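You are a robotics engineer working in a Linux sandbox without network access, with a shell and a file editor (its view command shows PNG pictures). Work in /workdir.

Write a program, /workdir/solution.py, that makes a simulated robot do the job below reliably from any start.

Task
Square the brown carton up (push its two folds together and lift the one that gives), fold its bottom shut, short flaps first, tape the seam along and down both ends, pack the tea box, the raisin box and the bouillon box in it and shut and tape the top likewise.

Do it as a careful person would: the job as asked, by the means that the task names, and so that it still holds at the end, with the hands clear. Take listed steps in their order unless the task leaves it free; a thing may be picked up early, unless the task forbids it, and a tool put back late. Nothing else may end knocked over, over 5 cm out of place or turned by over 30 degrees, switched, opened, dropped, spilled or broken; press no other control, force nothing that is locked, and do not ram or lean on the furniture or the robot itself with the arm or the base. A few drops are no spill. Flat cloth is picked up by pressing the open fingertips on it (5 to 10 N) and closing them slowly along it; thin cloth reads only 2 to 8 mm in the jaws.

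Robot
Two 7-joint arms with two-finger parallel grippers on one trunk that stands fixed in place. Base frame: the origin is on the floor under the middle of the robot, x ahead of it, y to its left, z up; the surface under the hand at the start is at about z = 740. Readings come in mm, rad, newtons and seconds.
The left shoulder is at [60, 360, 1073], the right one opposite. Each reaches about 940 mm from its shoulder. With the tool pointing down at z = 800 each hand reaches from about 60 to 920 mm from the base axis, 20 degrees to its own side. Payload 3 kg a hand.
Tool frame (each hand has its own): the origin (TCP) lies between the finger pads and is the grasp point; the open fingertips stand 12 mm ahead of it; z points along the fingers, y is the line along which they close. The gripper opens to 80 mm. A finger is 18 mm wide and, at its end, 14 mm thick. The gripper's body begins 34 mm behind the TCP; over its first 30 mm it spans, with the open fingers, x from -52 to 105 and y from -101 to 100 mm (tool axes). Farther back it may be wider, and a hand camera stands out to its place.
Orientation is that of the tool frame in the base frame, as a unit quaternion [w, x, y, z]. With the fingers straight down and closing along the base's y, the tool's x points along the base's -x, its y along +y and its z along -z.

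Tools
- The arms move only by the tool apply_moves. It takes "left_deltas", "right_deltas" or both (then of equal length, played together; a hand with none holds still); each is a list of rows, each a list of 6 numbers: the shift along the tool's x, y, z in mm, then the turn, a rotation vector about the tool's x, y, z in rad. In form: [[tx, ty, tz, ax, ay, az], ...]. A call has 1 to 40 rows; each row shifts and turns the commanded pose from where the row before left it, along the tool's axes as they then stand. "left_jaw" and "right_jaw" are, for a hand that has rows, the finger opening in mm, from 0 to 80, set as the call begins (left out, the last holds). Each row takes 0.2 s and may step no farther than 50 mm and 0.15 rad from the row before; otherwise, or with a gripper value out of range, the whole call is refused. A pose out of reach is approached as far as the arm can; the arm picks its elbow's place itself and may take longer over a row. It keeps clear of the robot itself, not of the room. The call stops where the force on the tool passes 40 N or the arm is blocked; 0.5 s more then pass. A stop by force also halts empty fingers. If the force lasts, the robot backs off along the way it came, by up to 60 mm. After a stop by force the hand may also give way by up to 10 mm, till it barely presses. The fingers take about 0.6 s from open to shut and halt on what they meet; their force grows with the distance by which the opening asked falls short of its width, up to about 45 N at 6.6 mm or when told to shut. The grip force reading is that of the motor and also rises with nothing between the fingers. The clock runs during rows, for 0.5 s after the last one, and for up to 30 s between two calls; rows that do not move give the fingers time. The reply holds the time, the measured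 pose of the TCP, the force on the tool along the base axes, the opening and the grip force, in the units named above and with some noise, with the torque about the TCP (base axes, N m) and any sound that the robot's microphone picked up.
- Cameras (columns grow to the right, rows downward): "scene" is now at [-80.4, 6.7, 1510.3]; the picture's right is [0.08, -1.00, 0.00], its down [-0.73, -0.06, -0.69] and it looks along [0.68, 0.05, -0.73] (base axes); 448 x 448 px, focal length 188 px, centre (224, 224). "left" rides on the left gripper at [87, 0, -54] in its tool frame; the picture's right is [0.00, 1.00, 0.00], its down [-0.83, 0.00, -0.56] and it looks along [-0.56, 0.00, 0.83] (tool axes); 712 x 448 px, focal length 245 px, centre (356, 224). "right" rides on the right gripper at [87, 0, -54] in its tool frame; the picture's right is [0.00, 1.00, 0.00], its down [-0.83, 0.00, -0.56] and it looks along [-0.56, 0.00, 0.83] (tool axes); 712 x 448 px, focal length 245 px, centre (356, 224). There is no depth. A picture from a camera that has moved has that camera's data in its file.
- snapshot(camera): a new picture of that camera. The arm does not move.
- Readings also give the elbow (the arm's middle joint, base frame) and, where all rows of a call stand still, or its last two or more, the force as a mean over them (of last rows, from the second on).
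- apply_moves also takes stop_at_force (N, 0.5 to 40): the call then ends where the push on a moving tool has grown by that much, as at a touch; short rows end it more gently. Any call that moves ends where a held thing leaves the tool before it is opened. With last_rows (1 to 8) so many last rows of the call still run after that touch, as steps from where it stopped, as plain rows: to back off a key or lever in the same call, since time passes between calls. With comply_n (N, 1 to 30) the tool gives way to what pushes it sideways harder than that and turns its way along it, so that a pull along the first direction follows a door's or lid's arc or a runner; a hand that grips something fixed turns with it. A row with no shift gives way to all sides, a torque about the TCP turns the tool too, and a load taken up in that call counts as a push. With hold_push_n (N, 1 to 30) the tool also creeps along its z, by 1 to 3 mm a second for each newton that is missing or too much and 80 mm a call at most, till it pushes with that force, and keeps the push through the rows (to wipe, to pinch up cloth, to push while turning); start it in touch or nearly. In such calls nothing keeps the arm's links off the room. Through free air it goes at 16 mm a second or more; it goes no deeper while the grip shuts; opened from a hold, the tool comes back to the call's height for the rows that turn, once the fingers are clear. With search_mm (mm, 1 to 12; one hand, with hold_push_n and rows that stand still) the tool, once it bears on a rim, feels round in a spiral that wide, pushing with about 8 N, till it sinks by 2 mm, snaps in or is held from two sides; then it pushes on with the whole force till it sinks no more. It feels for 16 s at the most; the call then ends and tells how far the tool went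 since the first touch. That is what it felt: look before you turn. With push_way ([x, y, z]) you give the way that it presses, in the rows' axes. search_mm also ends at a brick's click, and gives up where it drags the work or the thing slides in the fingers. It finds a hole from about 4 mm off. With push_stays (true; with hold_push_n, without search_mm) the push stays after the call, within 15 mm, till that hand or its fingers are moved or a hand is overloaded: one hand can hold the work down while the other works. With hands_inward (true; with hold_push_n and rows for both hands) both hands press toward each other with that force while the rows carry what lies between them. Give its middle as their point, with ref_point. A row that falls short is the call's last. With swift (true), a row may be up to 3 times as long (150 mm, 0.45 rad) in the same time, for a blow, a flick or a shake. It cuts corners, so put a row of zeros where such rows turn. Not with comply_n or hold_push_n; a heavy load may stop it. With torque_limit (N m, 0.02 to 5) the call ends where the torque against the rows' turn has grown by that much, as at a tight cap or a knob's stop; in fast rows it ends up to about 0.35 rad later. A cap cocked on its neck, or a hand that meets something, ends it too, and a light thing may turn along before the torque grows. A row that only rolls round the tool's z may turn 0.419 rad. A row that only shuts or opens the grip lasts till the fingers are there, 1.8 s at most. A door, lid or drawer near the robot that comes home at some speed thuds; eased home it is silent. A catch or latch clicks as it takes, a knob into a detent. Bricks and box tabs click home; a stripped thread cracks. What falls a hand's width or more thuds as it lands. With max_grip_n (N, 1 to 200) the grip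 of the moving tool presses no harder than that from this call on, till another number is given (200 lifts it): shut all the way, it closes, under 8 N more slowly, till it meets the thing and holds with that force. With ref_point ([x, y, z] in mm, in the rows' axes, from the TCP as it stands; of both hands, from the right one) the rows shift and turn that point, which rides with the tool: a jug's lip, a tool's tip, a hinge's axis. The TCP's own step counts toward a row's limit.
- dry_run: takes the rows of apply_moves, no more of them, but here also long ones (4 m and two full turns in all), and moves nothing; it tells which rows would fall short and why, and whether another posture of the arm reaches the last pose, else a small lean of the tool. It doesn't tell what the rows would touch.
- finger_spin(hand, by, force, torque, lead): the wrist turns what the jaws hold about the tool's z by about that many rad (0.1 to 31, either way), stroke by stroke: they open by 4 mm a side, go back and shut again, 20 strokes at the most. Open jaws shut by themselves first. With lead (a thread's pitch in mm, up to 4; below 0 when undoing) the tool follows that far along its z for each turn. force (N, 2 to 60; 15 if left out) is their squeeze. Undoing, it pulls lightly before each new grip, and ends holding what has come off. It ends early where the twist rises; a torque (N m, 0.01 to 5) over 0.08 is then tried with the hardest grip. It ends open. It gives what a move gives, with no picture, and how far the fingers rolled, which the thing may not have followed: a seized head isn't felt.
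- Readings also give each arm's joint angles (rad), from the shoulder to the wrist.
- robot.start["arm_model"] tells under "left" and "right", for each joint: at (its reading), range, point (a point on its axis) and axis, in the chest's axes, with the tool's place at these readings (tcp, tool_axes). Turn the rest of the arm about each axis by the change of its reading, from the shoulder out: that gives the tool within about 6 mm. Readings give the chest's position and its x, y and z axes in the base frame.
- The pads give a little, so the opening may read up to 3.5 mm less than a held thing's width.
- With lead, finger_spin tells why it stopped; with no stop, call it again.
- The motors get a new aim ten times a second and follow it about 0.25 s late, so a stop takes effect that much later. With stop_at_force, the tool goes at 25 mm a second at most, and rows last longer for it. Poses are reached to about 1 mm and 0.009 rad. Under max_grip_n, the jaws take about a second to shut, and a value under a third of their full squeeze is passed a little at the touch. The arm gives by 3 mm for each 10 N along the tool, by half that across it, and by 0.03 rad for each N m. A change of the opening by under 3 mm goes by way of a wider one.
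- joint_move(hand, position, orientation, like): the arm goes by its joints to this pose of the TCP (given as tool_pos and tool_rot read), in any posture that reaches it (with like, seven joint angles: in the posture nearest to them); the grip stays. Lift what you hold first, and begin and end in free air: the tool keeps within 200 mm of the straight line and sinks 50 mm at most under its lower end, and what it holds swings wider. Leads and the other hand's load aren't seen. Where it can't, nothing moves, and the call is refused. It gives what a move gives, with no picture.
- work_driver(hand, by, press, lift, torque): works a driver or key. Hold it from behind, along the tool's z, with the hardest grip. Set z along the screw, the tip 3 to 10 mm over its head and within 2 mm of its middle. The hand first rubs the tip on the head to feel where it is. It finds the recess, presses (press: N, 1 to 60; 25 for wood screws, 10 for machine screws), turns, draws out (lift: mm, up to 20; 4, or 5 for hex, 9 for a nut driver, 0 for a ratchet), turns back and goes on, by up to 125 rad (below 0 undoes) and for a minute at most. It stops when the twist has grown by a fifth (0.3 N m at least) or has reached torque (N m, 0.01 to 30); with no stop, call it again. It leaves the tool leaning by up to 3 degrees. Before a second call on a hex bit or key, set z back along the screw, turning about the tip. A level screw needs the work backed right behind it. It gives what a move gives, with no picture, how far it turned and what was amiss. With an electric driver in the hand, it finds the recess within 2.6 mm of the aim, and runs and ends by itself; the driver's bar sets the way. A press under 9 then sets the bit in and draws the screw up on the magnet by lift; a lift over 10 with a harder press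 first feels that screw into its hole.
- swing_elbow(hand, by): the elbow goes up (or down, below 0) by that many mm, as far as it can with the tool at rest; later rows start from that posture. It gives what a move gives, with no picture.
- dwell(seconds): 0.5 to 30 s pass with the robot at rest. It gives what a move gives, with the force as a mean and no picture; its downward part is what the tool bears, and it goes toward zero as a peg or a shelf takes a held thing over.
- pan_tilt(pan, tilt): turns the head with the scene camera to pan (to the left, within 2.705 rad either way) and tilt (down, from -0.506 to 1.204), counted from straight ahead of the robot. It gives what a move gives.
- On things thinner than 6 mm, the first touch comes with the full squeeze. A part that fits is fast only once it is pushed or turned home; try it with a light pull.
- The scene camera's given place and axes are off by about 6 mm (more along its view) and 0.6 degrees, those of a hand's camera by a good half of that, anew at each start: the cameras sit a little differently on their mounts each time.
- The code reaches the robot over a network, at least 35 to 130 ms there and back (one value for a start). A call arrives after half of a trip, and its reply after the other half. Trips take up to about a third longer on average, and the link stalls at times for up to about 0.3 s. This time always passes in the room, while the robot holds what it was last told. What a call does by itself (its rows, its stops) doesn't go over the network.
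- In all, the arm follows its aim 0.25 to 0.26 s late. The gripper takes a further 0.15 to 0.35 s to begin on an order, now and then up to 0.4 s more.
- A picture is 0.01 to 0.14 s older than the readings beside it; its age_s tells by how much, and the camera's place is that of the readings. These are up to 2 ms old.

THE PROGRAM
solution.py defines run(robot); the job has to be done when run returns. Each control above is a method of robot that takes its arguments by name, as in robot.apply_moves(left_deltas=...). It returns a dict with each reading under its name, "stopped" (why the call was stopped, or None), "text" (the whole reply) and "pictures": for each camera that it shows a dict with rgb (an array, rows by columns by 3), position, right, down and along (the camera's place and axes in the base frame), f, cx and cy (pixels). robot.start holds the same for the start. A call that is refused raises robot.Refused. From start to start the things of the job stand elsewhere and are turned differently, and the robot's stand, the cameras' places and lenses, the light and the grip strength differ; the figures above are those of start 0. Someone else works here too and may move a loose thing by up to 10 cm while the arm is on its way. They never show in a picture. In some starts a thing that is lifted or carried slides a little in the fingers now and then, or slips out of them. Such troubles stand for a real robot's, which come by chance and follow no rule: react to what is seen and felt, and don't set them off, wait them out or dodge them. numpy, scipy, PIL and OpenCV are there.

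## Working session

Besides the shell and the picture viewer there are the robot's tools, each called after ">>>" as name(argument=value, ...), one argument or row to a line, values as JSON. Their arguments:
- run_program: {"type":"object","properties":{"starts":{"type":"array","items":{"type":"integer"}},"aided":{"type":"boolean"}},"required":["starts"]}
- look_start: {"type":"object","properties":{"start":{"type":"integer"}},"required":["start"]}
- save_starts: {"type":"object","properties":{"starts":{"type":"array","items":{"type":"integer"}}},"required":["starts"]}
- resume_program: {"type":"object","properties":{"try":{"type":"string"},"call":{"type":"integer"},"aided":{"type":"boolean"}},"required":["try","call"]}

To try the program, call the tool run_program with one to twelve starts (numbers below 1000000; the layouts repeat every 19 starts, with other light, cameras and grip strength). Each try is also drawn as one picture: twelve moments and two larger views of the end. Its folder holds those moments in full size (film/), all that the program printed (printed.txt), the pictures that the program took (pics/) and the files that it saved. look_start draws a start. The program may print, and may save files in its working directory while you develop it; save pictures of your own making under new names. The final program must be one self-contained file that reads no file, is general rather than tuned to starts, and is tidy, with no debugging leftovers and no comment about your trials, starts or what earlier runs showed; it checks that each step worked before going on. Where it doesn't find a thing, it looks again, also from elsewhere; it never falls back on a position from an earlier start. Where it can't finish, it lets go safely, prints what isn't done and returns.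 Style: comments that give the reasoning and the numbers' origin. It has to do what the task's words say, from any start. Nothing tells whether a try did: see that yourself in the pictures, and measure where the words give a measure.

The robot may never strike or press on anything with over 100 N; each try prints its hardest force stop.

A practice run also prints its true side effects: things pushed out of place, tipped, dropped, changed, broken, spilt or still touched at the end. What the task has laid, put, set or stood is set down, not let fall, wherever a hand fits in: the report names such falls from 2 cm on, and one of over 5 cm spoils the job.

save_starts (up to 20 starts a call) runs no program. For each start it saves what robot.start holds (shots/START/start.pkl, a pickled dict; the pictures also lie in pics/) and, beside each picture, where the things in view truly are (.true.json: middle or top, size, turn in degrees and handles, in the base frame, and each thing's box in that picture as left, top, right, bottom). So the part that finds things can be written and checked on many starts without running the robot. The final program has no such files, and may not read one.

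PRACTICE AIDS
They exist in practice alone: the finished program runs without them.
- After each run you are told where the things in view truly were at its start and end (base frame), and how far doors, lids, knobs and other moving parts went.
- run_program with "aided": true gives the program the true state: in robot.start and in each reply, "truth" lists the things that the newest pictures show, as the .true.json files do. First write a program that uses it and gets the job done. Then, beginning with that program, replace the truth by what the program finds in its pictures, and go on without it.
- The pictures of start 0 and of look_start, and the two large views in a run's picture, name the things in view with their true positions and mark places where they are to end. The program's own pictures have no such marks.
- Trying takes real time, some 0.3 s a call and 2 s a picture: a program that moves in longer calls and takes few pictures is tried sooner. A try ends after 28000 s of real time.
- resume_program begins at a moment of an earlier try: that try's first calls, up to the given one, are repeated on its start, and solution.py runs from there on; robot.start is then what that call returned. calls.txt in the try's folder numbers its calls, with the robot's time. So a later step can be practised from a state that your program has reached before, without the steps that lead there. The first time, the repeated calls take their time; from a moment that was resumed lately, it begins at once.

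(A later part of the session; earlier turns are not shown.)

```bash
cd /workdir && wc -l src/* && cat src/p1_geometry.py src/p2_vision.py
```

```text
  244 src/p1_geometry.py
  230 src/p2_vision.py
  162 src/p3_rig.py
  769 src/p4_job.py
 1405 total
"""Set up a flat carton, tape its bottom, pack three boxes in it, and shut and tape its top.

Lengths are in mm, angles in degrees, forces in N, places in the robot's base frame.
A pose is a pair (position, 3 x 3 axes).

The carton weighs under 1 N and a crease takes about 0.3 N m to bend, so one hand alone would only
shove it about. Every fold is therefore made by both hands against each other, or by one while the
other holds, and the carton is turned between steps so that the flaps in work lie left and right.
"""
import contextlib
import copy
import functools
import itertools
import math

import cv2
import numpy as np
from scipy.spatial.transform import Rotation

# ---------------------------------------------------------------- geometry

X, Y, Z = np.eye(3)
SIDES = {"left": 1, "right": -1}
TABLE = 740.0


def vec(*numbers):
    return np.array(numbers, float)


def norm(v):
    return float(np.linalg.norm(v))


def sin(angle):
    return math.sin(math.radians(angle))


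def cos(angle):
    return math.cos(math.radians(angle))


def wrap(angle, period=360):
    return (angle + period / 2) % period - period / 2


def span(start, end, step):
    """Even steps from start to end, both included, none longer than step."""
    return np.linspace(start, end, max(1, math.ceil(abs(end - start) / step)) + 1)


def heading(angle):
    return vec(cos(angle), sin(angle), 0)


def turn(axis, angle):
    return cv2.Rodrigues(np.asarray(axis, float) * math.radians(angle))[0]


def axes(fingers, camera_side):
    return np.column_stack([camera_side, np.cross(fingers, camera_side), fingers])


def leaning(out, lean):
    """Axes of a hand whose camera is on the side `out` and whose wrist leans that way from upright."""
    return axes(-cos(lean) * Z - sin(lean) * out, cos(lean) * out - sin(lean) * Z)


DOWN = leaning(-X, 0)


def with_point(point, R, at):
    """The pose with axes R that brings `point` of the tool frame to the place `at`."""
    return np.asarray(at, float) - R @ np.asarray(point, float), R


class Frame:
    """A place and heading on the table. Heights stay those of the base frame."""

    def __init__(self, x, y, yaw=0.0):
        self.origin, self.yaw, self.R = vec(x, y, 0), yaw, turn(Z, yaw)

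    def points(self, P):
        return self.origin + np.asarray(P, float) @ self.R.T

    def local(self, P):
        return (np.asarray(P, float) - self.origin) @ self.R

    def pose(self, pose):
        return self.points(pose[0]), self.R @ pose[1]

    def toward(self, other, part):
        x, y, _ = self.origin + part * (other.origin - self.origin)
        return Frame(x, y, self.yaw + part * (other.yaw - self.yaw))


# ---------------------------------------------------------------- the things, as sets of convex parts

# Each thing has a state, the doubt in each of its numbers before a look, the colours of its parts, and a blot:
# the height and size of the first colour's patch, and how far its middle may be from that of the patch.
# guises() are the other ways in which it may be found: fallen on another side, half open, with flaps sprung up.

CUBE = np.array(list(itertools.product((0, 1), repeat=3)), float)

# The carton is 210 x 150 mm inside, of 3.5 mm board. Heights count from the middle of its walls.
LENGTH, WIDTH, BOARD, FLAP = 210.0, 150.0, 3.5, 75.0
END, SIDE = (LENGTH + BOARD) / 2, (WIDTH + BOARD) / 2   # from the middle to a short, a long flap's crease
SHORT_CREASE, LONG_CREASE = 47.0, 51.0                  # the long flaps fold over the short ones
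SEALED = LONG_CREASE + BOARD / 2                        # to the outside of a shut end
OPEN = LONG_CREASE + FLAP                               # to the edge of an open one

BOXES = {"raisin": (85.0, 54.0, 30.0), "bouillon": (75.0, 45.0, 32.0), "tea": (105.0, 56.0, 40.0)}

# The tape gun lies on its side. Its frame has x from the handle toward the roller, and z up.
GUN_HEIGHT = 29.0                       # of that frame over the table
# The gun is held on its handle, as near the roll as the fingers fit. Even there its weight turns it
# between the pads till the handle's end lies against the hand, at 19 degrees; so it is taken that way.
GUN_GRIP, GUN_HOLD = vec(-41, -16.7, 0), leaning(-X, 19)
GUN_ROLLER = vec(142, -50.5, 0)
ROLLER_RADIUS = 12.0


def block(low, high):
    return np.asarray(low, float) + CUBE * np.subtract(high, low)


def drum(x, y, radius, *heights):
    return np.array([(x + radius * cos(angle), y + radius * sin(angle), z) for z in heights for angle in range(0, 360, 15)])


GUN_HANDLE = np.vstack([block(vec(-152.5, -27.7, -17) + bevel, vec(-22, -5.7, 15) - bevel) for bevel in 3.5 - 3.5 * np.eye(3)])
GUN_HUB, GUN_REEL = drum(37, 9.8, 37.4, 24), drum(37, 9.8, 53.5, -25, 23)
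GUN_NOSE = np.vstack([drum(*GUN_ROLLER[:2], ROLLER_RADIUS, -25, 23), drum(85, 35, 0.5, -25, 23)])     # the tape's run to the roller


class Gun:
    """State: x, y, yaw, and how far its nose is tipped up. After a fall it may also be rolled about its handle."""
    name = "tape gun"
    blot = 785, 120, 110
    RESTS = [(0, 0), (-90, 24), (-90, -27), (90, 7), (180, 0)]      # roll and tip with which it comes to rest

    def __init__(self, place=(0, 0, 0), roll=0, tip=0):
        self.roll = roll
        # The tape has the carton's colour, so it is matched only where the red hub is hidden.
        self.colours, self.shapes = (["red", "card", "card"], [GUN_HANDLE, GUN_REEL, GUN_NOSE]) if roll else (
            ["red"], [GUN_HANDLE, GUN_HUB])
        # The side plate begins at x = -42. Upside down the fingers have to stay behind it; on edge they grip it too.
        offset, self.width = {0: ((0, 0, 0), 22.0), 90: ((6, 0, -7), 44.0), 180: ((-18, 0, 0), 22.0)}[abs(roll)]
        self.grip = GUN_GRIP + offset
        self.state, self.doubt = vec(*place, tip), vec(30, 30, 15, 10 if roll else 0.01)

    def frame(self):
        return Frame(*self.state[:3])

    def guises(self):
        return [vars(Gun(self.state[:3], *rest)) for rest in self.RESTS]

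    def points(self, P, state):
        R = turn(Y, -state[3]) @ turn(X, self.roll)
        height = max(GUN_HEIGHT, -min(np.vstack([GUN_REEL, GUN_NOSE]) @ R[2]))
        return Frame(*state[:3]).points(P @ R.T + (TABLE + height) * Z)

    def parts(self, state):
        return [self.points(shape, state) for shape in self.shapes]

    def grasp(self):
        return self.points(self.grip, self.state), self.frame().R @ turn(Y, -self.state[3]) @ GUN_HOLD


class Box:
    """State: x, y, yaw. The size is given as it lies: length, width, height."""
    blot = 760, 60, 30

    def __init__(self, name, size):
        self.name, self.colours, self.size = name + " box", [name], vec(*size)
        self.state, self.doubt = np.zeros(3), vec(30, 30, 20)

    def frame(self):
        return Frame(*self.state[:3])

    def guises(self):
        return [{"size": self.size[[0, 2, 1]]}]

    def parts(self, state):
        return [Frame(*state).points((CUBE - (0.5, 0.5, 0)) * self.size + TABLE * Z)]


class Carton:
    """State: x, y, yaw, the angle between its walls, and how far the four flaps in work are folded in.

    Its own axes are a (along the seam), b (across) and c (out of the end in work). Standing or
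    lying, yaw is the heading of a; on end, that of c. The flaps are those at +a, -a, +b and -b.
    """
    name, colours = "carton", ["card"]
    blot = 747, 260, 70
    ATTITUDES = {"standing": np.eye(3), "lying": np.column_stack([X, Z, -Y]), "on end": np.column_stack([-Z, Y, X])}

    def __init__(self, attitude, sealed, x, y, yaw, corner=90.0, flaps=(0, 0, 0, 0)):
        self.attitude, self.sealed = attitude, sealed     # sealed: the end that is not in work is shut
        self.state = vec(x, y, yaw, corner, *flaps)
        self.doubt = vec(30, 30, 15, 5, 10, 10, 10, 10)

    def frame(self, quarter=0):
        """The carton's place; with quarter = 90, turned so that the seam runs along the frame's y."""
        x, y, yaw = self.state[:3]
        return Frame(x, y, yaw - quarter)

    @property
    def middle(self):
        """Height of the walls' middle when it stands."""
        return TABLE + (SEALED if self.sealed else OPEN)

    @property
    def rim(self):
        return self.middle + LONG_CREASE

    @property
    def flaps(self):
        return self.state[4:]

    def guises(self):
        if self.attitude == "lying":
            return [{"state": vec(*self.state[:3], corner, 0, 0, 0, 0), "doubt": vec(30, 30, 15, 10, 1, 1, 1, 1)}
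                    for corner in (163, 138, 114)]
        return [{"state": vec(*self.state[:4], *np.minimum(self.flaps, (60, 60, 42, 42)))}]

    def parts(self, state):
        a, b = X * LENGTH / 2, heading(state[3]) * WIDTH / 2
        panels = []
        for (middle, along, crease), fold in zip(
                ((a, b, SHORT_CREASE), (-a, -b, SHORT_CREASE), (b, -a, LONG_CREASE), (-b, a, LONG_CREASE)), state[4:]):
            out = vec(along[1], -along[0], 0) / norm(along)
            centre = middle + out * BOARD / 2
            panels.append((centre - crease * Z, 2 * along, BOARD * out, 2 * crease * Z))
            # The slots between the flaps take about 2.5 mm off each of their sides.
            slotted = 2 * along * (1 - 2.5 / norm(along))
            for up, angle in ((Z, fold), (-Z, 90.0 * self.sealed)):
                panels.append((centre + crease * up, slotted, BOARD * (cos(angle) * out + sin(angle) * up),
                               FLAP * (cos(angle) * up - sin(angle) * out)))
        panels = np.array(panels)
        corners = (panels[:, :1] + (CUBE - (0.5, 0.5, 0)) @ panels[:, 1:]) @ self.ATTITUDES[self.attitude].T
        height = {"standing": self.middle, "lying": TABLE + BOARD + b[1], "on end": TABLE + BOARD + LENGTH / 2}
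        return list(Frame(*state[:3]).points(corners + height[self.attitude] * Z))


# ---------------------------------------------------------------- seeing

# Colours are judged by log(R/G) and log(B/G), which shade does not change. The table is the
# reference for a camera's cast; white lies at WHITE from it. Glare only moves a colour toward
# white, so each material keeps its direction from there: (hue from, hue to, least saturation).
TABLE_CAST, WHITE = vec(-0.105, -0.165), vec(0.07, 0.16)
HUES = {"table": (227, 266, 0.07), "card": (288, 334, 0.12), "red": (336, 375, 0.33),
        "tea": (185, 225, 0.11), "raisin": (25, 85, 0.07), "bouillon": (267, 289, 0.2)}


class View:
    """One picture, with its camera's geometry and its pixels sorted by material."""

    def __init__(self, picture, cast, mount):
        self.mount, self.floor = mount, False
        self.eye = vec(*picture["position"])
        self.axes = np.column_stack([picture["right"], picture["down"], picture["along"]])
        self.focal, self.centre = picture["f"], vec(picture["cx"], picture["cy"]) - 0.5
        self.rgb = cv2.GaussianBlur(np.asarray(picture["rgb"], np.float32), (0, 0), 0.8)
        self.shape = self.rgb.shape[:2]
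        logs = np.log(self.rgb + 4)
        chroma = logs[..., [0, 2]] - logs[..., [1]]
        self.cast = self.table_colour(chroma, cast)
        self.tint = (chroma - self.cast - WHITE).astype(np.float32)
        self.saturation = np.hypot(self.tint[..., 0], self.tint[..., 1])
        self.hue = np.degrees(np.arctan2(self.tint[..., 1], self.tint[..., 0]))

    def table_colour(self, chroma, guess):
        """The commonest colour near the guess, among unclipped pixels where the table should be."""
        x, y = self.ground(TABLE)
        bright = self.rgb.max(axis=2)
        sample = chroma[(x > 590) & (x < 950) & (y > -750) & (y < 330) & (bright > 40) & (bright < 240)][::7]
        for radius in (0.17, 0.1, 0.06, 0.04, 0.04):
            near = sample[np.linalg.norm(sample - guess, axis=1) < radius]
            if len(near) > 150:
                guess = np.median(near, axis=0)
        return guess

    def camera(self):
        """Place and axes of the camera, corrected by how it sits on its mount."""
        return self.eye + self.axes @ self.mount[:3], self.axes @ cv2.Rodrigues(np.radians(self.mount[3:]))[0]

    def project(self, points):
        eye, R = self.camera()
        seen = (points - eye) @ R
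        return self.centre + self.focal * seen[..., :2] / np.maximum(seen[..., 2:], 1.0)

    def ground(self, height):
        """x and y at which each pixel's ray comes down to that height."""
        eye, R = self.camera()
        rows, columns = np.indices(self.shape, dtype=np.float32)
        u, v = (columns - self.centre[0]) / self.focal, (rows - self.centre[1]) / self.focal
        ray = [R[i, 0] * u + R[i, 1] * v + R[i, 2] for i in range(3)]
        reach = (height - eye[2]) / np.minimum(ray[2], -1e-3)
        return eye[0] + reach * ray[0], eye[1] + reach * ray[1]

    def mask(self, colour):
        low, high, saturation = HUES[colour]
        return ((self.hue - low) % 360 < high - low) & (self.saturation > saturation)

    def evidence(self, *colours):
        """1 on these colours, 0 on others, and in between on what is grey: print, glare or the robot."""
        image = np.where(self.saturation < 0.07, 0.3, 0)
        for colour in colours:
            image = np.where(self.mask(colour), np.where(self.floor & (colour == "card"), np.nan, 1), image)
        return image.astype(np.float32)

    def leave_out_floor(self, table):
        """The floor is as brown as the carton, so brown seen past the table's edge tells nothing."""
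        x, y = self.ground(TABLE)
        self.floor = (x < table.front + 3) | (y > table.left - 3)

    def read(self, image, pixels, outside=0.0):
        flat = np.asarray(pixels, np.float32).reshape(-1, pixels.shape[-2], 2)
        values = cv2.remap(image, flat, None, cv2.INTER_LINEAR, borderValue=(outside,) * 3)
        return values.reshape(pixels.shape[:-1] + image.shape[2:])

    def holds(self, pixels, border=3):
        return np.all((pixels > border) & (pixels < vec(*self.shape[::-1]) - border - 1), axis=-1)


def outline(view, parts, spacing=5.0):
    """Points on the outline of the parts in a view: their two corners, the share of the second, the normal."""
    pixels = view.project(np.vstack(parts))
    hulls, first = [], 0
    for part in parts:
        hulls.append(first + cv2.convexHull(pixels[first:first + len(part)].astype(np.float32), returnPoints=False)[:, 0])
        first += len(part)
    start, end = np.concatenate(hulls), np.concatenate([np.roll(hull, -1) for hull in hulls])
    edges = pixels[end] - pixels[start]
    lengths = np.maximum(np.linalg.norm(edges, axis=1), 1e-6)
    normals = edges[:, ::-1] * (1, -1) / lengths[:, None]
    counts = np.minimum(np.round(lengths / spacing), 60).astype(int)
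    edge = np.repeat(np.arange(len(counts)), counts)
    share = np.concatenate([(np.arange(n) + 0.5) / max(n, 1) for n in counts])[:, None]
    corners = np.vstack(parts)
    at = view.project(corners[start[edge]] * (1 - share) + corners[end[edge]] * share)
    keep = view.holds(at)
    bounds = np.cumsum([0] + [len(hull) for hull in hulls[:-1]])
    for beyond in (1.0, 4.0):
        depth = (at + beyond * normals[edge]) @ normals.T - np.sum(pixels[start] * normals, axis=1)
        keep &= np.maximum.reduceat(depth, bounds, axis=1).min(axis=1) > 0 if len(at) else keep
    return start[edge][keep], end[edge][keep], share[keep], normals[edge][keep], at[keep]


def find_edges(view, evidence, at, normals, reach):
    """How far along each normal the colour ends, in pixels, and whether it clearly does."""
    steps = np.arange(-reach - 4, reach + 4.5, 1.0)
    profile = view.read(evidence, at[:, None] + steps[:, None] * normals[:, None], np.nan)
    drop = np.nan_to_num(sum(profile[:, 4 - k:len(steps) - 4 - k] - profile[:, 4 + k:len(steps) - 4 + k]
                             for k in range(1, 5)) / 4)
    best = np.argmax(drop * (1 - 0.3 * (steps[4:-4] / reach) ** 2), axis=1)
    found = drop[np.arange(len(at)), best] > 0.4
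    # Colour bleeds a little across an edge; the edge itself is where the picture changes fastest.
    fine = steps[4:-4][best][:, None] + np.arange(-2.25, 2.3, 0.5)
    change = np.sum(np.diff(view.read(view.rgb, at[:, None] + fine[..., None] * normals[:, None]), axis=1) ** 2, axis=2)
    weight = change ** 2 + 1e-6
    return np.sum(weight * (fine[:, 1:] - 0.25), axis=1) / weight.sum(axis=1), found


def fit(things, views, reaches=(14, 10, 6, 4, 3, 3), mounts=()):
    """Moves the things, and the given camera mounts, till the outlines lie on the pictures' edges.

    Returns the share of outline points that then lie on an edge.
    """
    unknowns = [thing.state for thing in things] + list(mounts)
    # A hand's camera sits about 3.5 mm and 0.35 degrees off its stated place.
    doubt = np.concatenate([thing.doubt for thing in things] + [vec(3, 3, 3, 0.3, 0.3, 0.3)] * len(mounts))
    prior = np.concatenate(unknowns)
    slots = [(array, i) for array in unknowns for i in range(len(array))]
    evidence = {(thing, view): view.evidence(*thing.colours) for thing in things for view in views}
    matches = []

    def misses():
        corners = {thing: np.vstack(thing.parts(thing.state)) for thing in things}
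        return np.concatenate([
            np.sum((view.project(corners[thing][a] * (1 - share) + corners[thing][b] * share) - edge) * normals, axis=1)
            for thing, view, a, b, share, normals, edge in matches])

    for reach in reaches:
        matches, total = [], 0
        for thing, view in evidence:
            a, b, share, normals, at = outline(view, thing.parts(thing.state))
            if len(at):
                offset, ok = find_edges(view, evidence[thing, view], at, normals, reach)
                matches.append((thing, view, a[ok], b[ok], share[ok], normals[ok], (at + offset[:, None] * normals)[ok]))
                total += np.sum(np.isfinite(view.read(evidence[thing, view], at + 4 * normals)))
        if sum(len(match[2]) for match in matches) < 8:
            return 0.0
        miss, slopes = misses(), []
        for array, i in slots:
            array[i] += 0.01
            slopes.append((misses() - miss) / 0.01)
            array[i] -= 0.01
        slopes, step = np.array(slopes).T, np.zeros(len(slots))
        for tolerance in (reach, reach / 2, reach / 3, reach / 3):
            # Neighbouring points err alike, so each counts as a measurement good to about 2 pixels.
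            weighted = slopes.T * (0.25 / (1 + ((miss + slopes @ step) / tolerance) ** 2) ** 2)
            step = np.linalg.solve(weighted @ slopes + np.diag(doubt ** -2.0),
                                   (prior - np.concatenate(unknowns)) / doubt ** 2 - weighted @ miss)
        for (array, i), change in zip(slots, step):
            array[i] += change
    return float(np.sum(np.abs(misses()) < 2.0) / max(total, len(miss)))


def search(thing, views, radius, yaws):
    """Puts the thing at the place and heading, around its present ones, where most of it has its colours."""
    chance = np.random.default_rng(0)
    parts = thing.parts(thing.state)
    body = thing.frame().local([chance.dirichlet(np.full(len(part), 1.2 / len(part)), 180 // len(parts)) @ part for part in parts])
    paints = np.resize(thing.colours, len(parts))
    layers = [(view, np.vstack(body[paints == colour]), cv2.GaussianBlur(np.nan_to_num(view.evidence(colour), nan=0.5), (0, 0), 3))
              for view in views for colour in np.unique(paints)]
    steps = np.linspace(-radius, radius, 21)
    shifts = np.array([(x, y, 0) for x in steps for y in steps]) + thing.frame().origin
    yaws = thing.state[2] + np.asarray(yaws, float)
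    scores = np.array([sum(view.read(image, view.project(shifts[:, None] + points @ turn(Z, yaw).T), 0.3).mean(axis=1)
                           for view, points, image in layers) for yaw in yaws])
    k, i = np.unravel_index(np.argmax(scores), scores.shape)
    thing.state[:3] = shifts[i, 0], shifts[i, 1], yaws[k]


def patch(views, colour, height, size, table):
    """Where on the table the views show most of a colour within a square of that size."""
    cell = 5.0
    x, y = np.meshgrid(np.arange(table.front, table.front + 480, cell), np.arange(table.left - 1320, table.left, cell))
    grid = np.dstack([x, y, np.full(x.shape, height)])
    votes, looks = np.zeros(x.shape, np.float32), np.zeros(x.shape, np.float32)
    for view in views:
        pixels = view.project(grid)
        votes += view.read(view.mask(colour) * np.minimum(view.saturation / 0.3, 1), pixels)
        looks += view.holds(pixels)
    cells = int(size / cell) | 1
    density = cv2.GaussianBlur(votes / np.maximum(looks, 1), (0, 0), cells / 3, borderType=cv2.BORDER_CONSTANT)
    best = np.unravel_index(np.argmax(density), density.shape)
    return x[best], y[best]


def match(thing, views, radius, table):
    """Fits the thing after a search within that radius of its place, or all over the table for None."""
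    if radius is None:
        height, size, radius = thing.blot
        thing.state[:2] = patch(views, thing.colours[0], height, size, table)
    if radius:
        search(thing, views, radius, range(-180, 180, 8) if isinstance(thing, Gun) else range(-90, 90, 6))
    return fit([thing], views)


def darkness(views, frame, x):
    """How much darker than the card beside it the flat carton's flaps are along a line at that x."""
    rows = [end * y for end in (-1, 1) for y in range(60, 121, 5)]
    grid = frame.points([[(x + across, y, TABLE + 2 * BOARD) for across in range(-12, 13)] for y in rows])
    lines = [view.read(view.rgb, view.project(grid)).mean(axis=2) + 1 for view in views if view.holds(view.project(grid)).all()]
    return sum(1 - np.median(line.min(axis=1) / np.median(line, axis=1)) for line in lines)


class Table:
    """The table's front edge (x) and left edge (y), found where its colour ends."""

    def __init__(self, views):
        x, y = np.meshgrid(np.arange(420, 760, 2.0), np.arange(-400, 700, 2.0), indexing="ij")
        grid = np.dstack([x, y, np.full(x.shape, TABLE)])
        votes = sum(view.read(view.mask("table").astype(np.float32), view.project(grid)) for view in views)
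        green = votes / np.maximum(sum(view.holds(view.project(grid)) for view in views), 1)
        rows = green[:, y[0] < 300].mean(axis=1)
        self.front = float(x[np.argmax(rows[8:] - rows[:-8]) + 4, 0])
        columns = green[(x[:, 0] > self.front + 10) & (x[:, 0] < self.front + 70)].mean(axis=0)
        self.left = float(y[0, np.argmax(np.cumsum((columns - 0.5) * (y[0] > 150)))])
```

```bash
cd /workdir && cat src/p3_rig.py
```

```text
# ---------------------------------------------------------------- moving

class Trouble(Exception):
    """A step that did not work, in words."""


SHOULDERS = {hand: vec(60, 360 * side, 1073) for hand, side in SIDES.items()}
# Joint angles with the elbow up and a little outward, for a hand above the work.
ELBOW_UP = [0.1, 0.0, 0.3, 2.2, 0.25, 0.8, -0.9]
# The two edges of the fingertips: on the camera's side, which is the lower one when the hand leans, and opposite.
HEEL, TOE = vec(9, 0, 12), vec(-9, 0, 12)


def reaches(hand, pose):
    """Whether the arm is long enough: its wrist joint lies 209 behind the TCP and 88 off the tool's axis."""
    x, y, z = (SHOULDERS[hand] - pose[0]) @ pose[1]
    return math.hypot(math.hypot(x, y) - 88, z + 209) < 705     # 719 with the elbow straight


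def shifted(pose, by):
    return pose[0] + by, pose[1]


def row(start, end):
    """Shift and turn from one pose to another, in the axes of the first."""
    return np.concatenate([(end[0] - start[0]) @ start[1], Rotation.from_matrix(start[1].T @ end[1]).as_rotvec()])


def after(pose, step):
    return pose[0] + pose[1] @ step[:3], pose[1] @ cv2.Rodrigues(step[3:])[0]


def both(value):
    return dict.fromkeys(SIDES, value)


class Rig:
    """The robot, moved by poses in the base frame."""

    def __init__(self, robot):
        self.robot, self.reply = robot, robot.start
        self.aim = {hand: self.pose(hand) for hand in SIDES}
        self.mounts = {hand: np.zeros(6) for hand in SIDES}
        self.casts = both(TABLE_CAST)

    def pose(self, hand):
        w, x, y, z = self.reply[hand + "_tool_rot"]
        return vec(*self.reply[hand + "_tool_pos"]), Rotation.from_quat([x, y, z, w]).as_matrix()

    def force(self, hand):
        return vec(*self.reply[hand + "_wrist_force"])

    def width(self, hand):
        return self.reply[hand + "_width"]

    def heard(self, sound):
        return sound in str(self.reply.get("heard"))

    def look(self, *hands):
        return [View(self.robot.snapshot(camera=hand)["pictures"][hand], self.casts[hand], self.mounts[hand])
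                for hand in hands]

    def call(self, control, **arguments):
        try:
            self.reply = control(**arguments)
        except self.robot.Refused as refusal:
            raise Trouble(str(refusal)) from refusal
        return self.reply["stopped"]

    def move(self, legs, step=40.0, jaws=None, rest=0, **options):
        """Leads the hands straight from leg to leg (each a dict of hand: pose), `step` mm in 0.2 s at most.

        Returns whether a touch that was asked for ended the move. Any other stop is a Trouble.
        """
        jaws = jaws or {}
        hands = [hand for hand in SIDES if hand in jaws or any(hand in leg for leg in legs)]
        track = [dict(self.aim)]
        for leg in legs:
            start = track[-1]
            ways = {hand: row(start[hand], leg.get(hand, start[hand])) for hand in hands}
            count = int(max(max(norm(way[:3]) / step, norm(way[3:]) / 0.14) for way in ways.values()) - 0.01) + 1
            track += [{hand: after(start[hand], ways[hand] * k / count) for hand in hands} for k in range(1, count + 1)]
        track += track[-1:] * rest
        for first in range(0, len(track) - 1, 40):
            part = track[first:first + 41]
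            rows = {hand + "_deltas": [row(a[hand], b[hand]).tolist() for a, b in zip(part, part[1:])] for hand in hands}
            openings = {hand + "_jaw": float(width) for hand, width in jaws.items() if first == 0}
            stop = self.call(self.robot.apply_moves, **rows, **openings, **options)
            short = "out of reach" in self.reply["text"]
            # Rows count from the commanded poses. After a stop those are where the hands stand.
            if stop:
                self.aim = {hand: self.pose(hand) for hand in SIDES}
                if "as much as was asked" in stop:
                    return True
                raise Trouble(stop)
            for hand in hands:
                # An unloaded hand is within 1 mm of its pose, so leaning on the reading keeps errors from adding up.
                trust = 1 if short else vec(0.5, 0.5, 0.5, 0.1, 0.1, 0.1) * (norm(self.force(hand)) < 1.5)
                self.aim[hand] = after(part[-1][hand], trust * row(part[-1][hand], self.pose(hand)))
            if short and max(norm(self.aim[hand][0] - part[-1][hand][0]) for hand in hands) > 20:
                raise Trouble("a pose is out of reach")
        return False

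    def unwind(self, hand):
        """The arm picks its elbow's place itself, and in time lets it wander inward, into the other's way."""
        if abs(self.reply[hand + "_joint angles"][2] - ELBOW_UP[2]) > 0.5:
            self.call(self.robot.joint_move, hand=hand, position=self.reply[hand + "_tool_pos"],
                      orientation=self.reply[hand + "_tool_rot"], like=ELBOW_UP)
            self.aim[hand] = self.pose(hand)

    def go(self, hand, *poses, jaw=None, **options):
        return self.move([{hand: pose} for pose in poses], jaws=None if jaw is None else {hand: jaw}, **options)

    def shift(self, hand, by, **options):
        return self.go(hand, shifted(self.aim[hand], by), **options)

    def press(self, hand, toward, least, weight=0.0):
        """Shifts the hand till it presses with `least` or a little more, or what it holds pries the jaws apart."""
        # The arm gives by about 1 mm for each newton at the roller, and by less than half that at the fingers.
        width, give, way, step = self.width(hand), 1.0, 0.0, 0.0
        for _ in range(9):
            lack = least + 2.5 - (weight - self.force(hand)) @ toward
            if abs(lack) < 2.5 or self.width(hand) > width + 0.6:
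                return way * toward
            if lack * step < 0:
                give /= 2.5
            step = np.clip(give * lack, -4, 4)
            self.shift(hand, step * toward, rest=5)
            way += step
        raise Trouble(f"the {hand} hand does not bear on the carton")

    def grip(self, hand, width, force=200):
        self.go(hand, self.aim[hand], jaw=width, max_grip_n=force)
        return self.width(hand)


# ---------------------------------------------------------------- poses of the hands at the carton

# A finger's corners along its length: it thickens from 14 at its end to 25 near the gripper's body.
FINGERS = np.array([(x, side * np.interp(z, (-22, -5), (25, 14)), z)
                    for x in (-9, 9) for side in (-1, 1) for z in np.arange(-34, 12.1, 0.5)])


def at_flap(crease, out, fold, radius, R, inside=False):
    """Fingers with axes R against a flap that is folded in by `fold`, their tips `radius` from its crease."""
    along = cos(fold) * Z - sin(fold) * out
    face = (cos(fold) * out + sin(fold) * Z) * (-1 if inside else 1)
    corners = (FINGERS - 12 * Z) @ R.T
    sunk = -(corners[radius + corners @ along <= FLAP] @ face).min()
    return with_point(12 * Z, R, crease + radius * along + (sunk + BOARD / 2) * face)


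def clamp(frame, x, z, half, pitch):
    """Both hands against opposite walls. They lean by 45 degrees, so that only the fingertips touch."""
    return {hand: frame.pose(with_point(TOE, turn(Y, pitch) @ leaning(side * Y, 45), (x, side * half, z)))
            for hand, side in SIDES.items()}


def on_seam(frame, x, y, z):
    """The open left hand turned across the seam by 15 degrees, so that a fingertip is on each long flap."""
    return frame.pose(with_point(HEEL, leaning(heading(105), 45), (x, y, z)))
```

```bash
cd /workdir && sed -n 1,400p src/p4_job.py
```

```text
# ---------------------------------------------------------------- the job

# Where the hands go for the first look: x, y and the heading of the camera's side. Seeing the same
# things with the hand turned three ways tells how each camera sits on its mount.
SURVEY = [{"left": (590, 180, 180), "right": (590, -330, 180)},
          {"left": (620, 20, 230), "right": (620, -430, 130)},
          {"left": (690, 190, 100), "right": (690, -500, 260)}]
SEEN, SURE = 0.55, 0.75     # shares of its outline at which a thing counts as found, and the search ends
WORK_ROOM = 230.0   # the leaning hands and their cameras come low within this of the carton's middle
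OVER_FLAPS = 970.0  # a box carried at this height clears the upright flap
TAIL = 45.0         # the tape goes this far down each end: just short of half the wall, as on the placard
HOLD = 16.0         # pressed down this hard, the carton stays put under the roller
# For packing a box is held by its top 10 mm, with the camera tipped up, so that the hand stays over the rim.
PACKING_GRIP = {"leans": (-12,), "depth": -2.0}
# For each roll of a fallen gun: a turn that takes it past its tipping point, and the dip that puts its nose on the table.
RIGHTING = {-90: (50, 0), 90: (-50, 7), 180: (90, 28)}


def footprint(thing, frame=None):
    """The rectangle that a thing covers where it is, or would cover at `frame`."""
    corners = thing.frame().local(np.vstack(thing.parts(thing.state)))
    return (frame or thing.frame()).points(block(corners.min(axis=0), corners.max(axis=0))[[0, 2, 6, 4]])[:, :2]


def finger_room(box, frame=None):
    """The rectangle that the fingers need to come down on a box: 8 of play and 14 of finger on each side."""
    half = vec(14, box.size[1] / 2 + 24, 0)
    return (frame or box.frame()).points(block(-half, half)[[0, 2, 6, 4]])[:, :2]


def gap(first, second):
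    """The widest gap between two rectangles across any of their sides; below 0 they overlap."""
    sides = np.array([corners[i + 1] - corners[i] for corners in (first, second) for i in (0, 1)])
    a, b = (corners @ (sides.T / np.linalg.norm(sides, axis=1)) for corners in (first, second))
    return float(np.maximum(a.min(axis=0) - b.max(axis=0), b.min(axis=0) - a.max(axis=0)).max())


class Job:
    def __init__(self, robot):
        self.rig = Rig(robot)
        self.table = self.spot = self.gun_home = None
        self.carton = Carton("lying", False, 0, 0, 60, corner=178)
        self.carton.doubt[3:] = 0.01
        self.gun = Gun()
        self.boxes = [Box(name, size) for name, size in BOXES.items()]
        self.loads = {}     # hand: the pose at which it took up what it carries

    # ---- looking

    def find(self, thing, views):
        """Fits the thing where it was last, else near there, else anywhere. Returns whether it is seen."""
        best, found = SEEN, None
        for radius in (0, 40, 120, None):
            for guise in [{}] + thing.guises():
                guess = copy.deepcopy(thing)
                vars(guess).update(guise)
                quality = match(guess, views, radius, self.table) - 0.08 * bool(guise)
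                if quality > best:
                    best, found = quality, guess
                if best > SURE and radius == 0:
                    break
            if best > SURE:
                break
        if found:
            vars(thing).update(vars(found))
        return found is not None

    def look(self, *hands):
        views = self.rig.look(*hands)
        for view in views:
            view.leave_out_floor(self.table)
        return views

    def survey(self):
        """Finds the table's edges and the things on it, and how the cameras sit."""
        things, views = [self.carton, self.gun] + self.boxes, []
        for offset in (vec(0, 0, 1020), vec(-40, -70, 1110), vec(20, 70, 970)):
            for stops in SURVEY:
                self.rig.move([{hand: (vec(x, y, 0) + offset, leaning(heading(side), 0))
                                for hand, (x, y, side) in stops.items()}], jaws=both(0))
                views = views[-4:] + self.rig.look(*SIDES)
            self.rig.casts = {hand: view.cast for hand, view in zip(SIDES, views)}
            self.table = Table(views)
            for view in views:
                view.leave_out_floor(self.table)
            for thing in things:
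                match(thing, views, None, self.table)
            fit(things, views, (10, 8, 6, 4, 3), list(self.rig.mounts.values()))
            missing = [thing.name for thing in things if not self.find(thing, views)]
            if not missing:
                break
        else:
            raise Trouble("not to be seen: " + ", ".join(missing))
        # Near the front edge the arms reach the far end of the seam; to the right there is room for the boxes.
        self.spot = Frame(max(645, self.table.front + 92), -30)
        # The flat carton's outline is the same after a half turn, but the slots between its upper
        # flaps lie off its middle, away from the fold that gives.
        frame = self.carton.frame()
        ahead, behind = (darkness(views, frame, end * (LENGTH - WIDTH) / 2) for end in (1, -1))
        print("SLOT", round(ahead, 2), round(behind, 2), frame.yaw)
        self.carton.state[2] = 90 + wrap(frame.yaw - 90 + 180 * (behind > ahead))

    def lookout(self, hand, rise=0.0):
        """A pose above and beside the work, from which the camera has the whole carton in view."""
        out = heading(180 - 65 * SIDES[hand])
        height = self.carton.rim + 190 if self.carton.attitude == "standing" else 1050
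        return self.spot.origin + 155 * out + (height + rise) * Z, leaning(out, 15)

    def step_aside(self, *hands):
        self.rig.move([{hand: shifted(self.lookout(hand), 230 * SIDES[hand] * Y) for hand in hands}])

    def see_carton(self, hands=tuple(SIDES)):
        for rise in (0, 70):
            self.rig.move([{hand: self.lookout(hand, rise) for hand in hands}], jaws=dict.fromkeys(hands, 0))
            for hand in hands:
                self.rig.unwind(hand)
            views = self.look(*hands)
            if self.find(self.carton, views):
                return views
        raise Trouble("the carton does not look as it should")

    @contextlib.contextmanager
    def leading_to(self, carton):
        """For work that should make the carton like this. Even if it is cut short, a look tells whether it did."""
        try:
            yield
        except Trouble as trouble:
            print("Cut short:", trouble)
            self.let_go()
        before, self.carton = self.carton, carton
        try:
            self.see_carton()
        except Trouble:
            self.carton = before
            raise

    def feel(self, hands, axis, least, what):
        if min(abs(self.rig.force(hand) @ axis) for hand in hands) < least:
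            raise Trouble(f"{what} is not under the fingers")

    # ---- handling loose things

    def drag(self, hand, place, path, twist, jaw, depth):
        """Slides a thing over the table under the fingertips, which grip better than the table does."""
        out = turn(Z, -twist / 2) @ ((SHOULDERS[hand] - place) * (1, 1, 0))
        poses = [with_point(HEEL, leaning(out / norm(out), lean), place[2] * Z) for lean in (0, 10, 20, 30, 40)]
        start, *stops = (Frame(*(place + by)[:2], twist * k / len(path)) for k, by in enumerate([0] + path))
        pose = next((pose for pose in poses if reaches(hand, start.pose(pose))), poses[-1])
        self.rig.go(hand, *(start.pose(shifted(pose, up * Z)) for up in (110, 60)), jaw=jaw)
        self.rig.go(hand, start.pose(shifted(pose, -12 * Z)), stop_at_force=6)
        rise = self.rig.pose(hand)[0][2] - pose[0][2]
        if abs(rise) < 10:
            pressed = shifted(pose, (rise - depth) * Z)
            self.rig.go(hand, *(frame.pose(pressed) for frame in [start] + stops), step=8)
        self.rig.shift(hand, 110 * Z)

    def hover(self, hand, thing, grasp):
        """Brings the hand over a thing, and follows it till a picture from there shows it where it was thought."""
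        for _ in range(5):
            before = thing.state.copy()
            self.rig.go(hand, shifted(grasp(), 110 * Z), jaw=80)
            if not self.find(thing, self.look(hand)):
                self.seek(hand, thing)
            elif norm(thing.state - before) < 12:
                return
        raise Trouble(f"the {thing.name} does not stay in its place")

    def seek(self, hand, thing):
        """Looks for a thing from several places, and in each way that it can lie."""
        views = []
        self.rig.shift(hand, (1040 - self.rig.aim[hand][0][2]) * Z)
        for x, y, side in (stops[hand] for stops in SURVEY):
            self.rig.go(hand, (vec(x, y + 100 * SIDES[hand], 1040), leaning(heading(side), 0)))
            views += self.look(hand)
            if self.find(thing, views):
                return
        raise Trouble(f"the {thing.name} is not to be seen")

    def take(self, hand, pose, width, force, lift):
        """Grips what is at the pose and lifts it. Returns whether it came along."""
        self.rig.go(hand, shifted(pose, 45 * Z), jaw=width + 16, step=20)
        if not self.rig.go(hand, pose, stop_at_force=8) and abs(self.rig.grip(hand, 0, force) - width) < 6:
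            self.loads[hand] = pose
            return self.carry(hand, shifted(pose, lift * Z))
        self.rig.grip(hand, width + 16)
        self.rig.go(hand, shifted(pose, 110 * Z))
        return False

    def carry(self, hand, *poses, **options):
        """Moves with a thing in the hand. Returns whether it is still there."""
        try:
            self.rig.go(hand, *poses, **{"step": 30, **options})
        except Trouble:
            self.rig.call(self.rig.robot.dwell, seconds=1)
            if self.rig.width(hand) > 12:
                raise
        if self.rig.width(hand) <= 12:
            print("Something slipped out of the", hand, "hand.")
            del self.loads[hand]
        return hand in self.loads

    def lower(self, hand, pose):
        """Brings what the hand carries down by feel, since it may have slid in the fingers."""
        height = np.clip(self.rig.aim[hand][0][2] - pose[0][2], 40, 200)
        return (self.carry(hand, shifted(pose, height * Z), shifted(pose, 40 * Z))
                and self.carry(hand, shifted(pose, -6 * Z), stop_at_force=6))

    def release(self, hand, width):
        self.rig.grip(hand, min(width, 80))
        del self.loads[hand]

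    def put(self, hand, pose):
        if self.lower(hand, pose):
            self.release(hand, self.rig.width(hand) + 16)
            self.rig.shift(hand, 110 * Z)

    def hold_on(self, box, leans=(0, 10, -10, 20, -20), depth=8.0):
        """A grip across the box's width, in the box's frame; None if the left arm or its fingers cannot get there."""
        if self.room(box, box.frame()) < -2:
            return None
        box.state[2] = 120 + wrap(box.state[2] - 120, 180)      # the half turn that suits the wrist
        holds = ((vec(0, 0, TABLE + box.size[2] - depth), leaning(X, lean)) for lean in leans)
        return next((hold for hold in holds if reaches("left", box.frame().pose(hold))), None)

    def approach(self, box, **grip):
        """Hovers over a box, or as near as the arm gets."""
        def grasp():
            hold = self.hold_on(box, **grip)
            if hold:
                return box.frame().pose(hold)
            out = (SHOULDERS["left"] - box.frame().origin) * (1, 1, 0)
            return box.frame().origin + out * max(0, 1 - 780 / norm(out)) + (TABLE + 40) * Z, leaning(out / norm(out), 15)
        self.hover("left", box, grasp)
        return self.hold_on(box, **grip)

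    def room(self, box, place, mine=finger_room, theirs=footprint):
        """The least gap between a rectangle of the box at that place and one of each other box."""
        return min((gap(mine(box, place), theirs(other)) for other in self.boxes if other is not box), default=math.inf)

    def parking_place(self, box):
        """The free place nearest the table's front left corner, with room for the fingers at every box."""
        half = box.size / 2
        for x in np.arange(self.table.front + half[1] + 15, 810, 4):
            for y in np.arange(min(self.table.left - half[0] - 8, 420), self.spot.origin[1] + WORK_ROOM + half[0], -8):
                place = Frame(x, y, 90)
                if (self.room(box, place, footprint) > 12 and self.room(box, place) > 2
                        and self.room(box, place, footprint, finger_room) > 2):
                    return place
        return None

    def pull_free(self, box):
        """Drags a box that is too far away, or too near another for the fingers, to where it can be gripped."""
        now, carton = box.frame(), footprint(self.carton)

        def cost(by):
            end = Frame(*(now.origin + by)[:2], now.yaw)
            x, y = footprint(box, end).T
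            gaps = [x.min() - self.table.front, self.table.left - y.max(), gap(footprint(box, end), carton) - 20,
                    self.room(box, now.toward(end, 0.5), footprint), self.room(box, end, footprint), self.room(box, end)]
            too_far = max(0, norm((end.origin - SHOULDERS["left"])[:2]) - 770)
            return sum(3 * max(0, 6 - width) for width in gaps) + too_far + 0.1 * norm(by)

        by = min((length * heading(way) for length in (25, 50, 80) for way in range(0, 360, 20)), key=cost)
        far = {hand: norm((now.origin - SHOULDERS[hand])[:2]) for hand in SIDES}
        hand, idle = ("right", "left") if far["left"] > max(far["right"], 880) else ("left", "right")
        # The fingers press toward the arm's side, but 20 inside the edge, so that the box does not tip.
        inner = np.maximum(box.size[:2] / 2 - 20, 0)
        near = np.clip(0.06 * now.local(SHOULDERS[hand])[:2], -inner, inner)
        self.step_aside(idle)
        self.drag(hand, now.points((*near, TABLE + box.size[2])), [by], 0, jaw=0, depth=2)
        self.step_aside("right")
        box.state[:2] += by[:2]

    def out_of_the_way(self, box):
        return (footprint(box)[:, 1].min() > self.spot.origin[1] + WORK_ROOM - 6
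                and self.hold_on(box, **PACKING_GRIP) is not None)

    def park(self, box):
        """Takes a box one step toward the side of the table: drags it free, or carries it there."""
        hold = self.approach(box)
        if hold is None:
            return self.pull_free(box)
        place = self.parking_place(box)
        if place and self.take("left", box.frame().pose(hold), box.size[1], 25, lift=60):
            self.put("left", place.pose(hold))
            box.state[:] = *self.rig.aim["left"][0][:2], place.yaw
            if not self.find(box, self.look("left")):
                self.seek("left", box)

    def clear_room(self):
        """Parks the boxes that lie where the carton will be worked on, or too far away to be packed."""
        for _ in range(12):
            waiting = [box for box in self.boxes if not self.out_of_the_way(box)]
            if not waiting:
                return
            box = min(waiting, key=lambda other: (self.hold_on(other) is None, other.state[0]))
            if not self.parking_place(box):
                # A box that lies askew at the side wastes room there.
                box = max(self.boxes, key=lambda other: (other not in waiting) * (1 + abs(cos(other.state[2]))))
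            self.park(box)
        raise Trouble("the boxes are still in the way")

    # ---- setting the carton up

    def lay_straight(self):
        """Slides the flat carton to the work spot, with its folds left and right."""
        goal = Frame(self.table.front + 112, self.spot.origin[1] - 70, 90)
        for _ in range(8):
            self.see_carton()
            now = self.carton.frame()
            way, twist = goal.origin - now.origin, wrap(goal.yaw - now.yaw)
            if norm(way) < 15 and abs(twist) < 7:
                return
            # It is turned only at the spot, where its corners sweep nothing.
            twist = np.clip(twist, -50, 50) if norm(way) < 50 or abs(twist) < 8 else 0
            # Friction lets it turn much more easily while it also slides, so a turn goes by a detour.
            self.drag("right", now.origin + (TABLE + 2 * BOARD) * Z, [way / 2 - min(40, 3 * abs(twist)) * Y, way], twist, 80, 9)
            self.carton.state[:3] += *way[:2], twist
        raise Trouble("the flat carton would not slide into place")

    def open_up(self):
        """Pushes the two folds together and lifts the right one, which gives, along its arc."""
        if self.carton.state[3] > 170:
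            self.lay_straight()
        rig, fold, first = self.rig, (LENGTH + WIDTH) / 2, 178 - self.carton.state[3]
        x, y, _ = self.carton.frame().points((WIDTH / 2 * (cos(first) - 1), 0, 0))
        # As it opens the carton is slid to the right, so that the left hand's camera stays clear of the boxes.
        start, end = (Frame(x, at, self.carton.state[2] - 90) for at in (y, self.spot.origin[1] - 125))

        def left(frame, angle, push, up=0.0):
            # These fingers stay 3 over the table, on which they would jam, and lean back as their wall comes over.
            z, lean, overhang = (np.interp(angle, (0, 50, 65, 90, 100, 115), values) for values in (
                (3.3, 4.5, 8, 13, 20, 35), (2, 4, 11, 22, 31, 44), (0, 1.5, 0.5, 2, 5, 18)))
            return frame.pose(with_point(TOE, leaning(Y, lean), (0, fold + overhang - push, TABLE + z + up)))

        def right(frame, angle, push, up=0.0):
            return frame.pose(with_point(TOE - 7 * Z, leaning(-Y, -11 - angle / 4),
                                         (0, WIDTH * (1 - cos(angle)) + push - fold, TABLE + 9 + WIDTH * sin(angle) + up)))

        def hands(frame, angle, push, up=0.0):
            return {"left": left(frame, angle, push, up), "right": right(frame, angle, push, up + 4 * (angle < 10))}

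        with self.leading_to(Carton("lying", False, *end.points((0, 30, 0))[:2], end.yaw + 90, corner=114)):
            rig.move([hands(start, first, -15, 110)], jaws=both(60))
            rig.move([hands(start, first, -10, 14)], step=20)
            rig.move([hands(start, first, -10, up) for up in (-2, 0)], step=2)
            # Only the flat carton needs a hard push, of about 20 N.
            arc = [hands(start.toward(end, np.interp(angle, (max(first, 60), 105), (0, 1))), angle,
                         np.interp(angle, (8, 20, 35, 60), (11, 9, 5, 2))) for angle in span(first, 115, 8)]
            rig.move(arc[:2], step=3, rest=5)
            rig.move(arc[2:] + [{"right": right(end, angle, 0)} for angle in (105, 95, 85, 75)], step=7.5)
            rig.move([{"left": shifted(rig.aim["left"], vec(0, 30, 130)), "right": shifted(rig.aim["right"], vec(0, -60, 60))}])
        if self.carton.state[3] > 130:
            raise Trouble("the carton fell flat again")

    def stand_up(self):
        """Takes the open sleeve between both hands and tips it onto one end, at the work spot."""
        rig, frame, spot = self.rig, self.carton.frame(90), self.spot
        squeeze, lying, standing = END - 3.5, BOARD + WIDTH / 2, TABLE + OPEN
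        with self.leading_to(Carton("standing", False, *spot.origin[:2], 92, corner=78)):
            rig.move([clamp(frame, 0, TABLE + lying + 130, 180, -20), clamp(frame, 0, TABLE + lying, 145, -40)], jaws=both(50))
            rig.move([clamp(frame, 0, TABLE + lying, half, -40) for half in (135, 125, 118, 113, 109, 106, squeeze)])
            rig.move([clamp(frame.toward(spot, tip / 90), 0, TABLE + 8 + OPEN * sin(tip) + lying * cos(tip), squeeze, tip - 40)
                      for tip in span(0, 90, 5)] + [clamp(spot, 0, standing - 1, squeeze, 50)], step=6)
            rig.move([clamp(spot, 0, standing, half, 50) for half in (107, 111, 116, 122, 130)]
                     + [clamp(spot, 0, standing + 60, 190, 20), clamp(spot, 0, standing + OPEN + 50, 190, 0)])

    def square(self):
        """Shears the sleeve past square by as much as its corners spring back, about 40 degrees."""
        def hands(frame, shear, half, z=TABLE + OPEN):
            return {hand: frame.pose(with_point(TOE, leaning(side * Y, 45),
                                                (side * END * sin(shear), side * (half - END * (1 - cos(shear))), z)))
                    for hand, side in SIDES.items()}

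        shear = 38.0
        for _ in range(4):
            frame, high = self.carton.frame(90), TABLE + 2 * OPEN + 50
            self.rig.move([hands(frame, 0, 190, high), hands(frame, 0, 160)], jaws=both(80))
            closing = [hands(frame, 0, END + room) for room in (30, 22, 15, 8, 3, -2)]
            shearing = [hands(frame, angle, END - 6) for angle in span(0, shear, 3)]
            self.rig.move(closing + shearing, rest=3)
            self.rig.move(shearing[::-1] + closing[::-1] + [hands(frame, 0, 180, high)])
            self.carton.state[3] = 88
            self.see_carton()
            # The short flaps clear the long ones while the corners are within 2.6 degrees of square.
            if abs(self.carton.state[3] - 90.5) < 1.8:
                return
            shear += 90.5 - self.carton.state[3]
        raise Trouble("the carton would not stay square")

    # ---- shutting an end

    def fold_short_flaps(self):
        """Folds both short flaps well into the carton, so that they spring back no farther than half shut."""
        frame, crease = self.carton.frame(90), self.carton.middle + SHORT_CREASE

        def hands(fold, up=0.0, out=0.0):
            # Turned by 28 degrees, the gripper's body just passes between the upright long flaps.
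            radius = np.interp(fold, (-50, -10, 90, 130), (60, 50, 48, 44))
```

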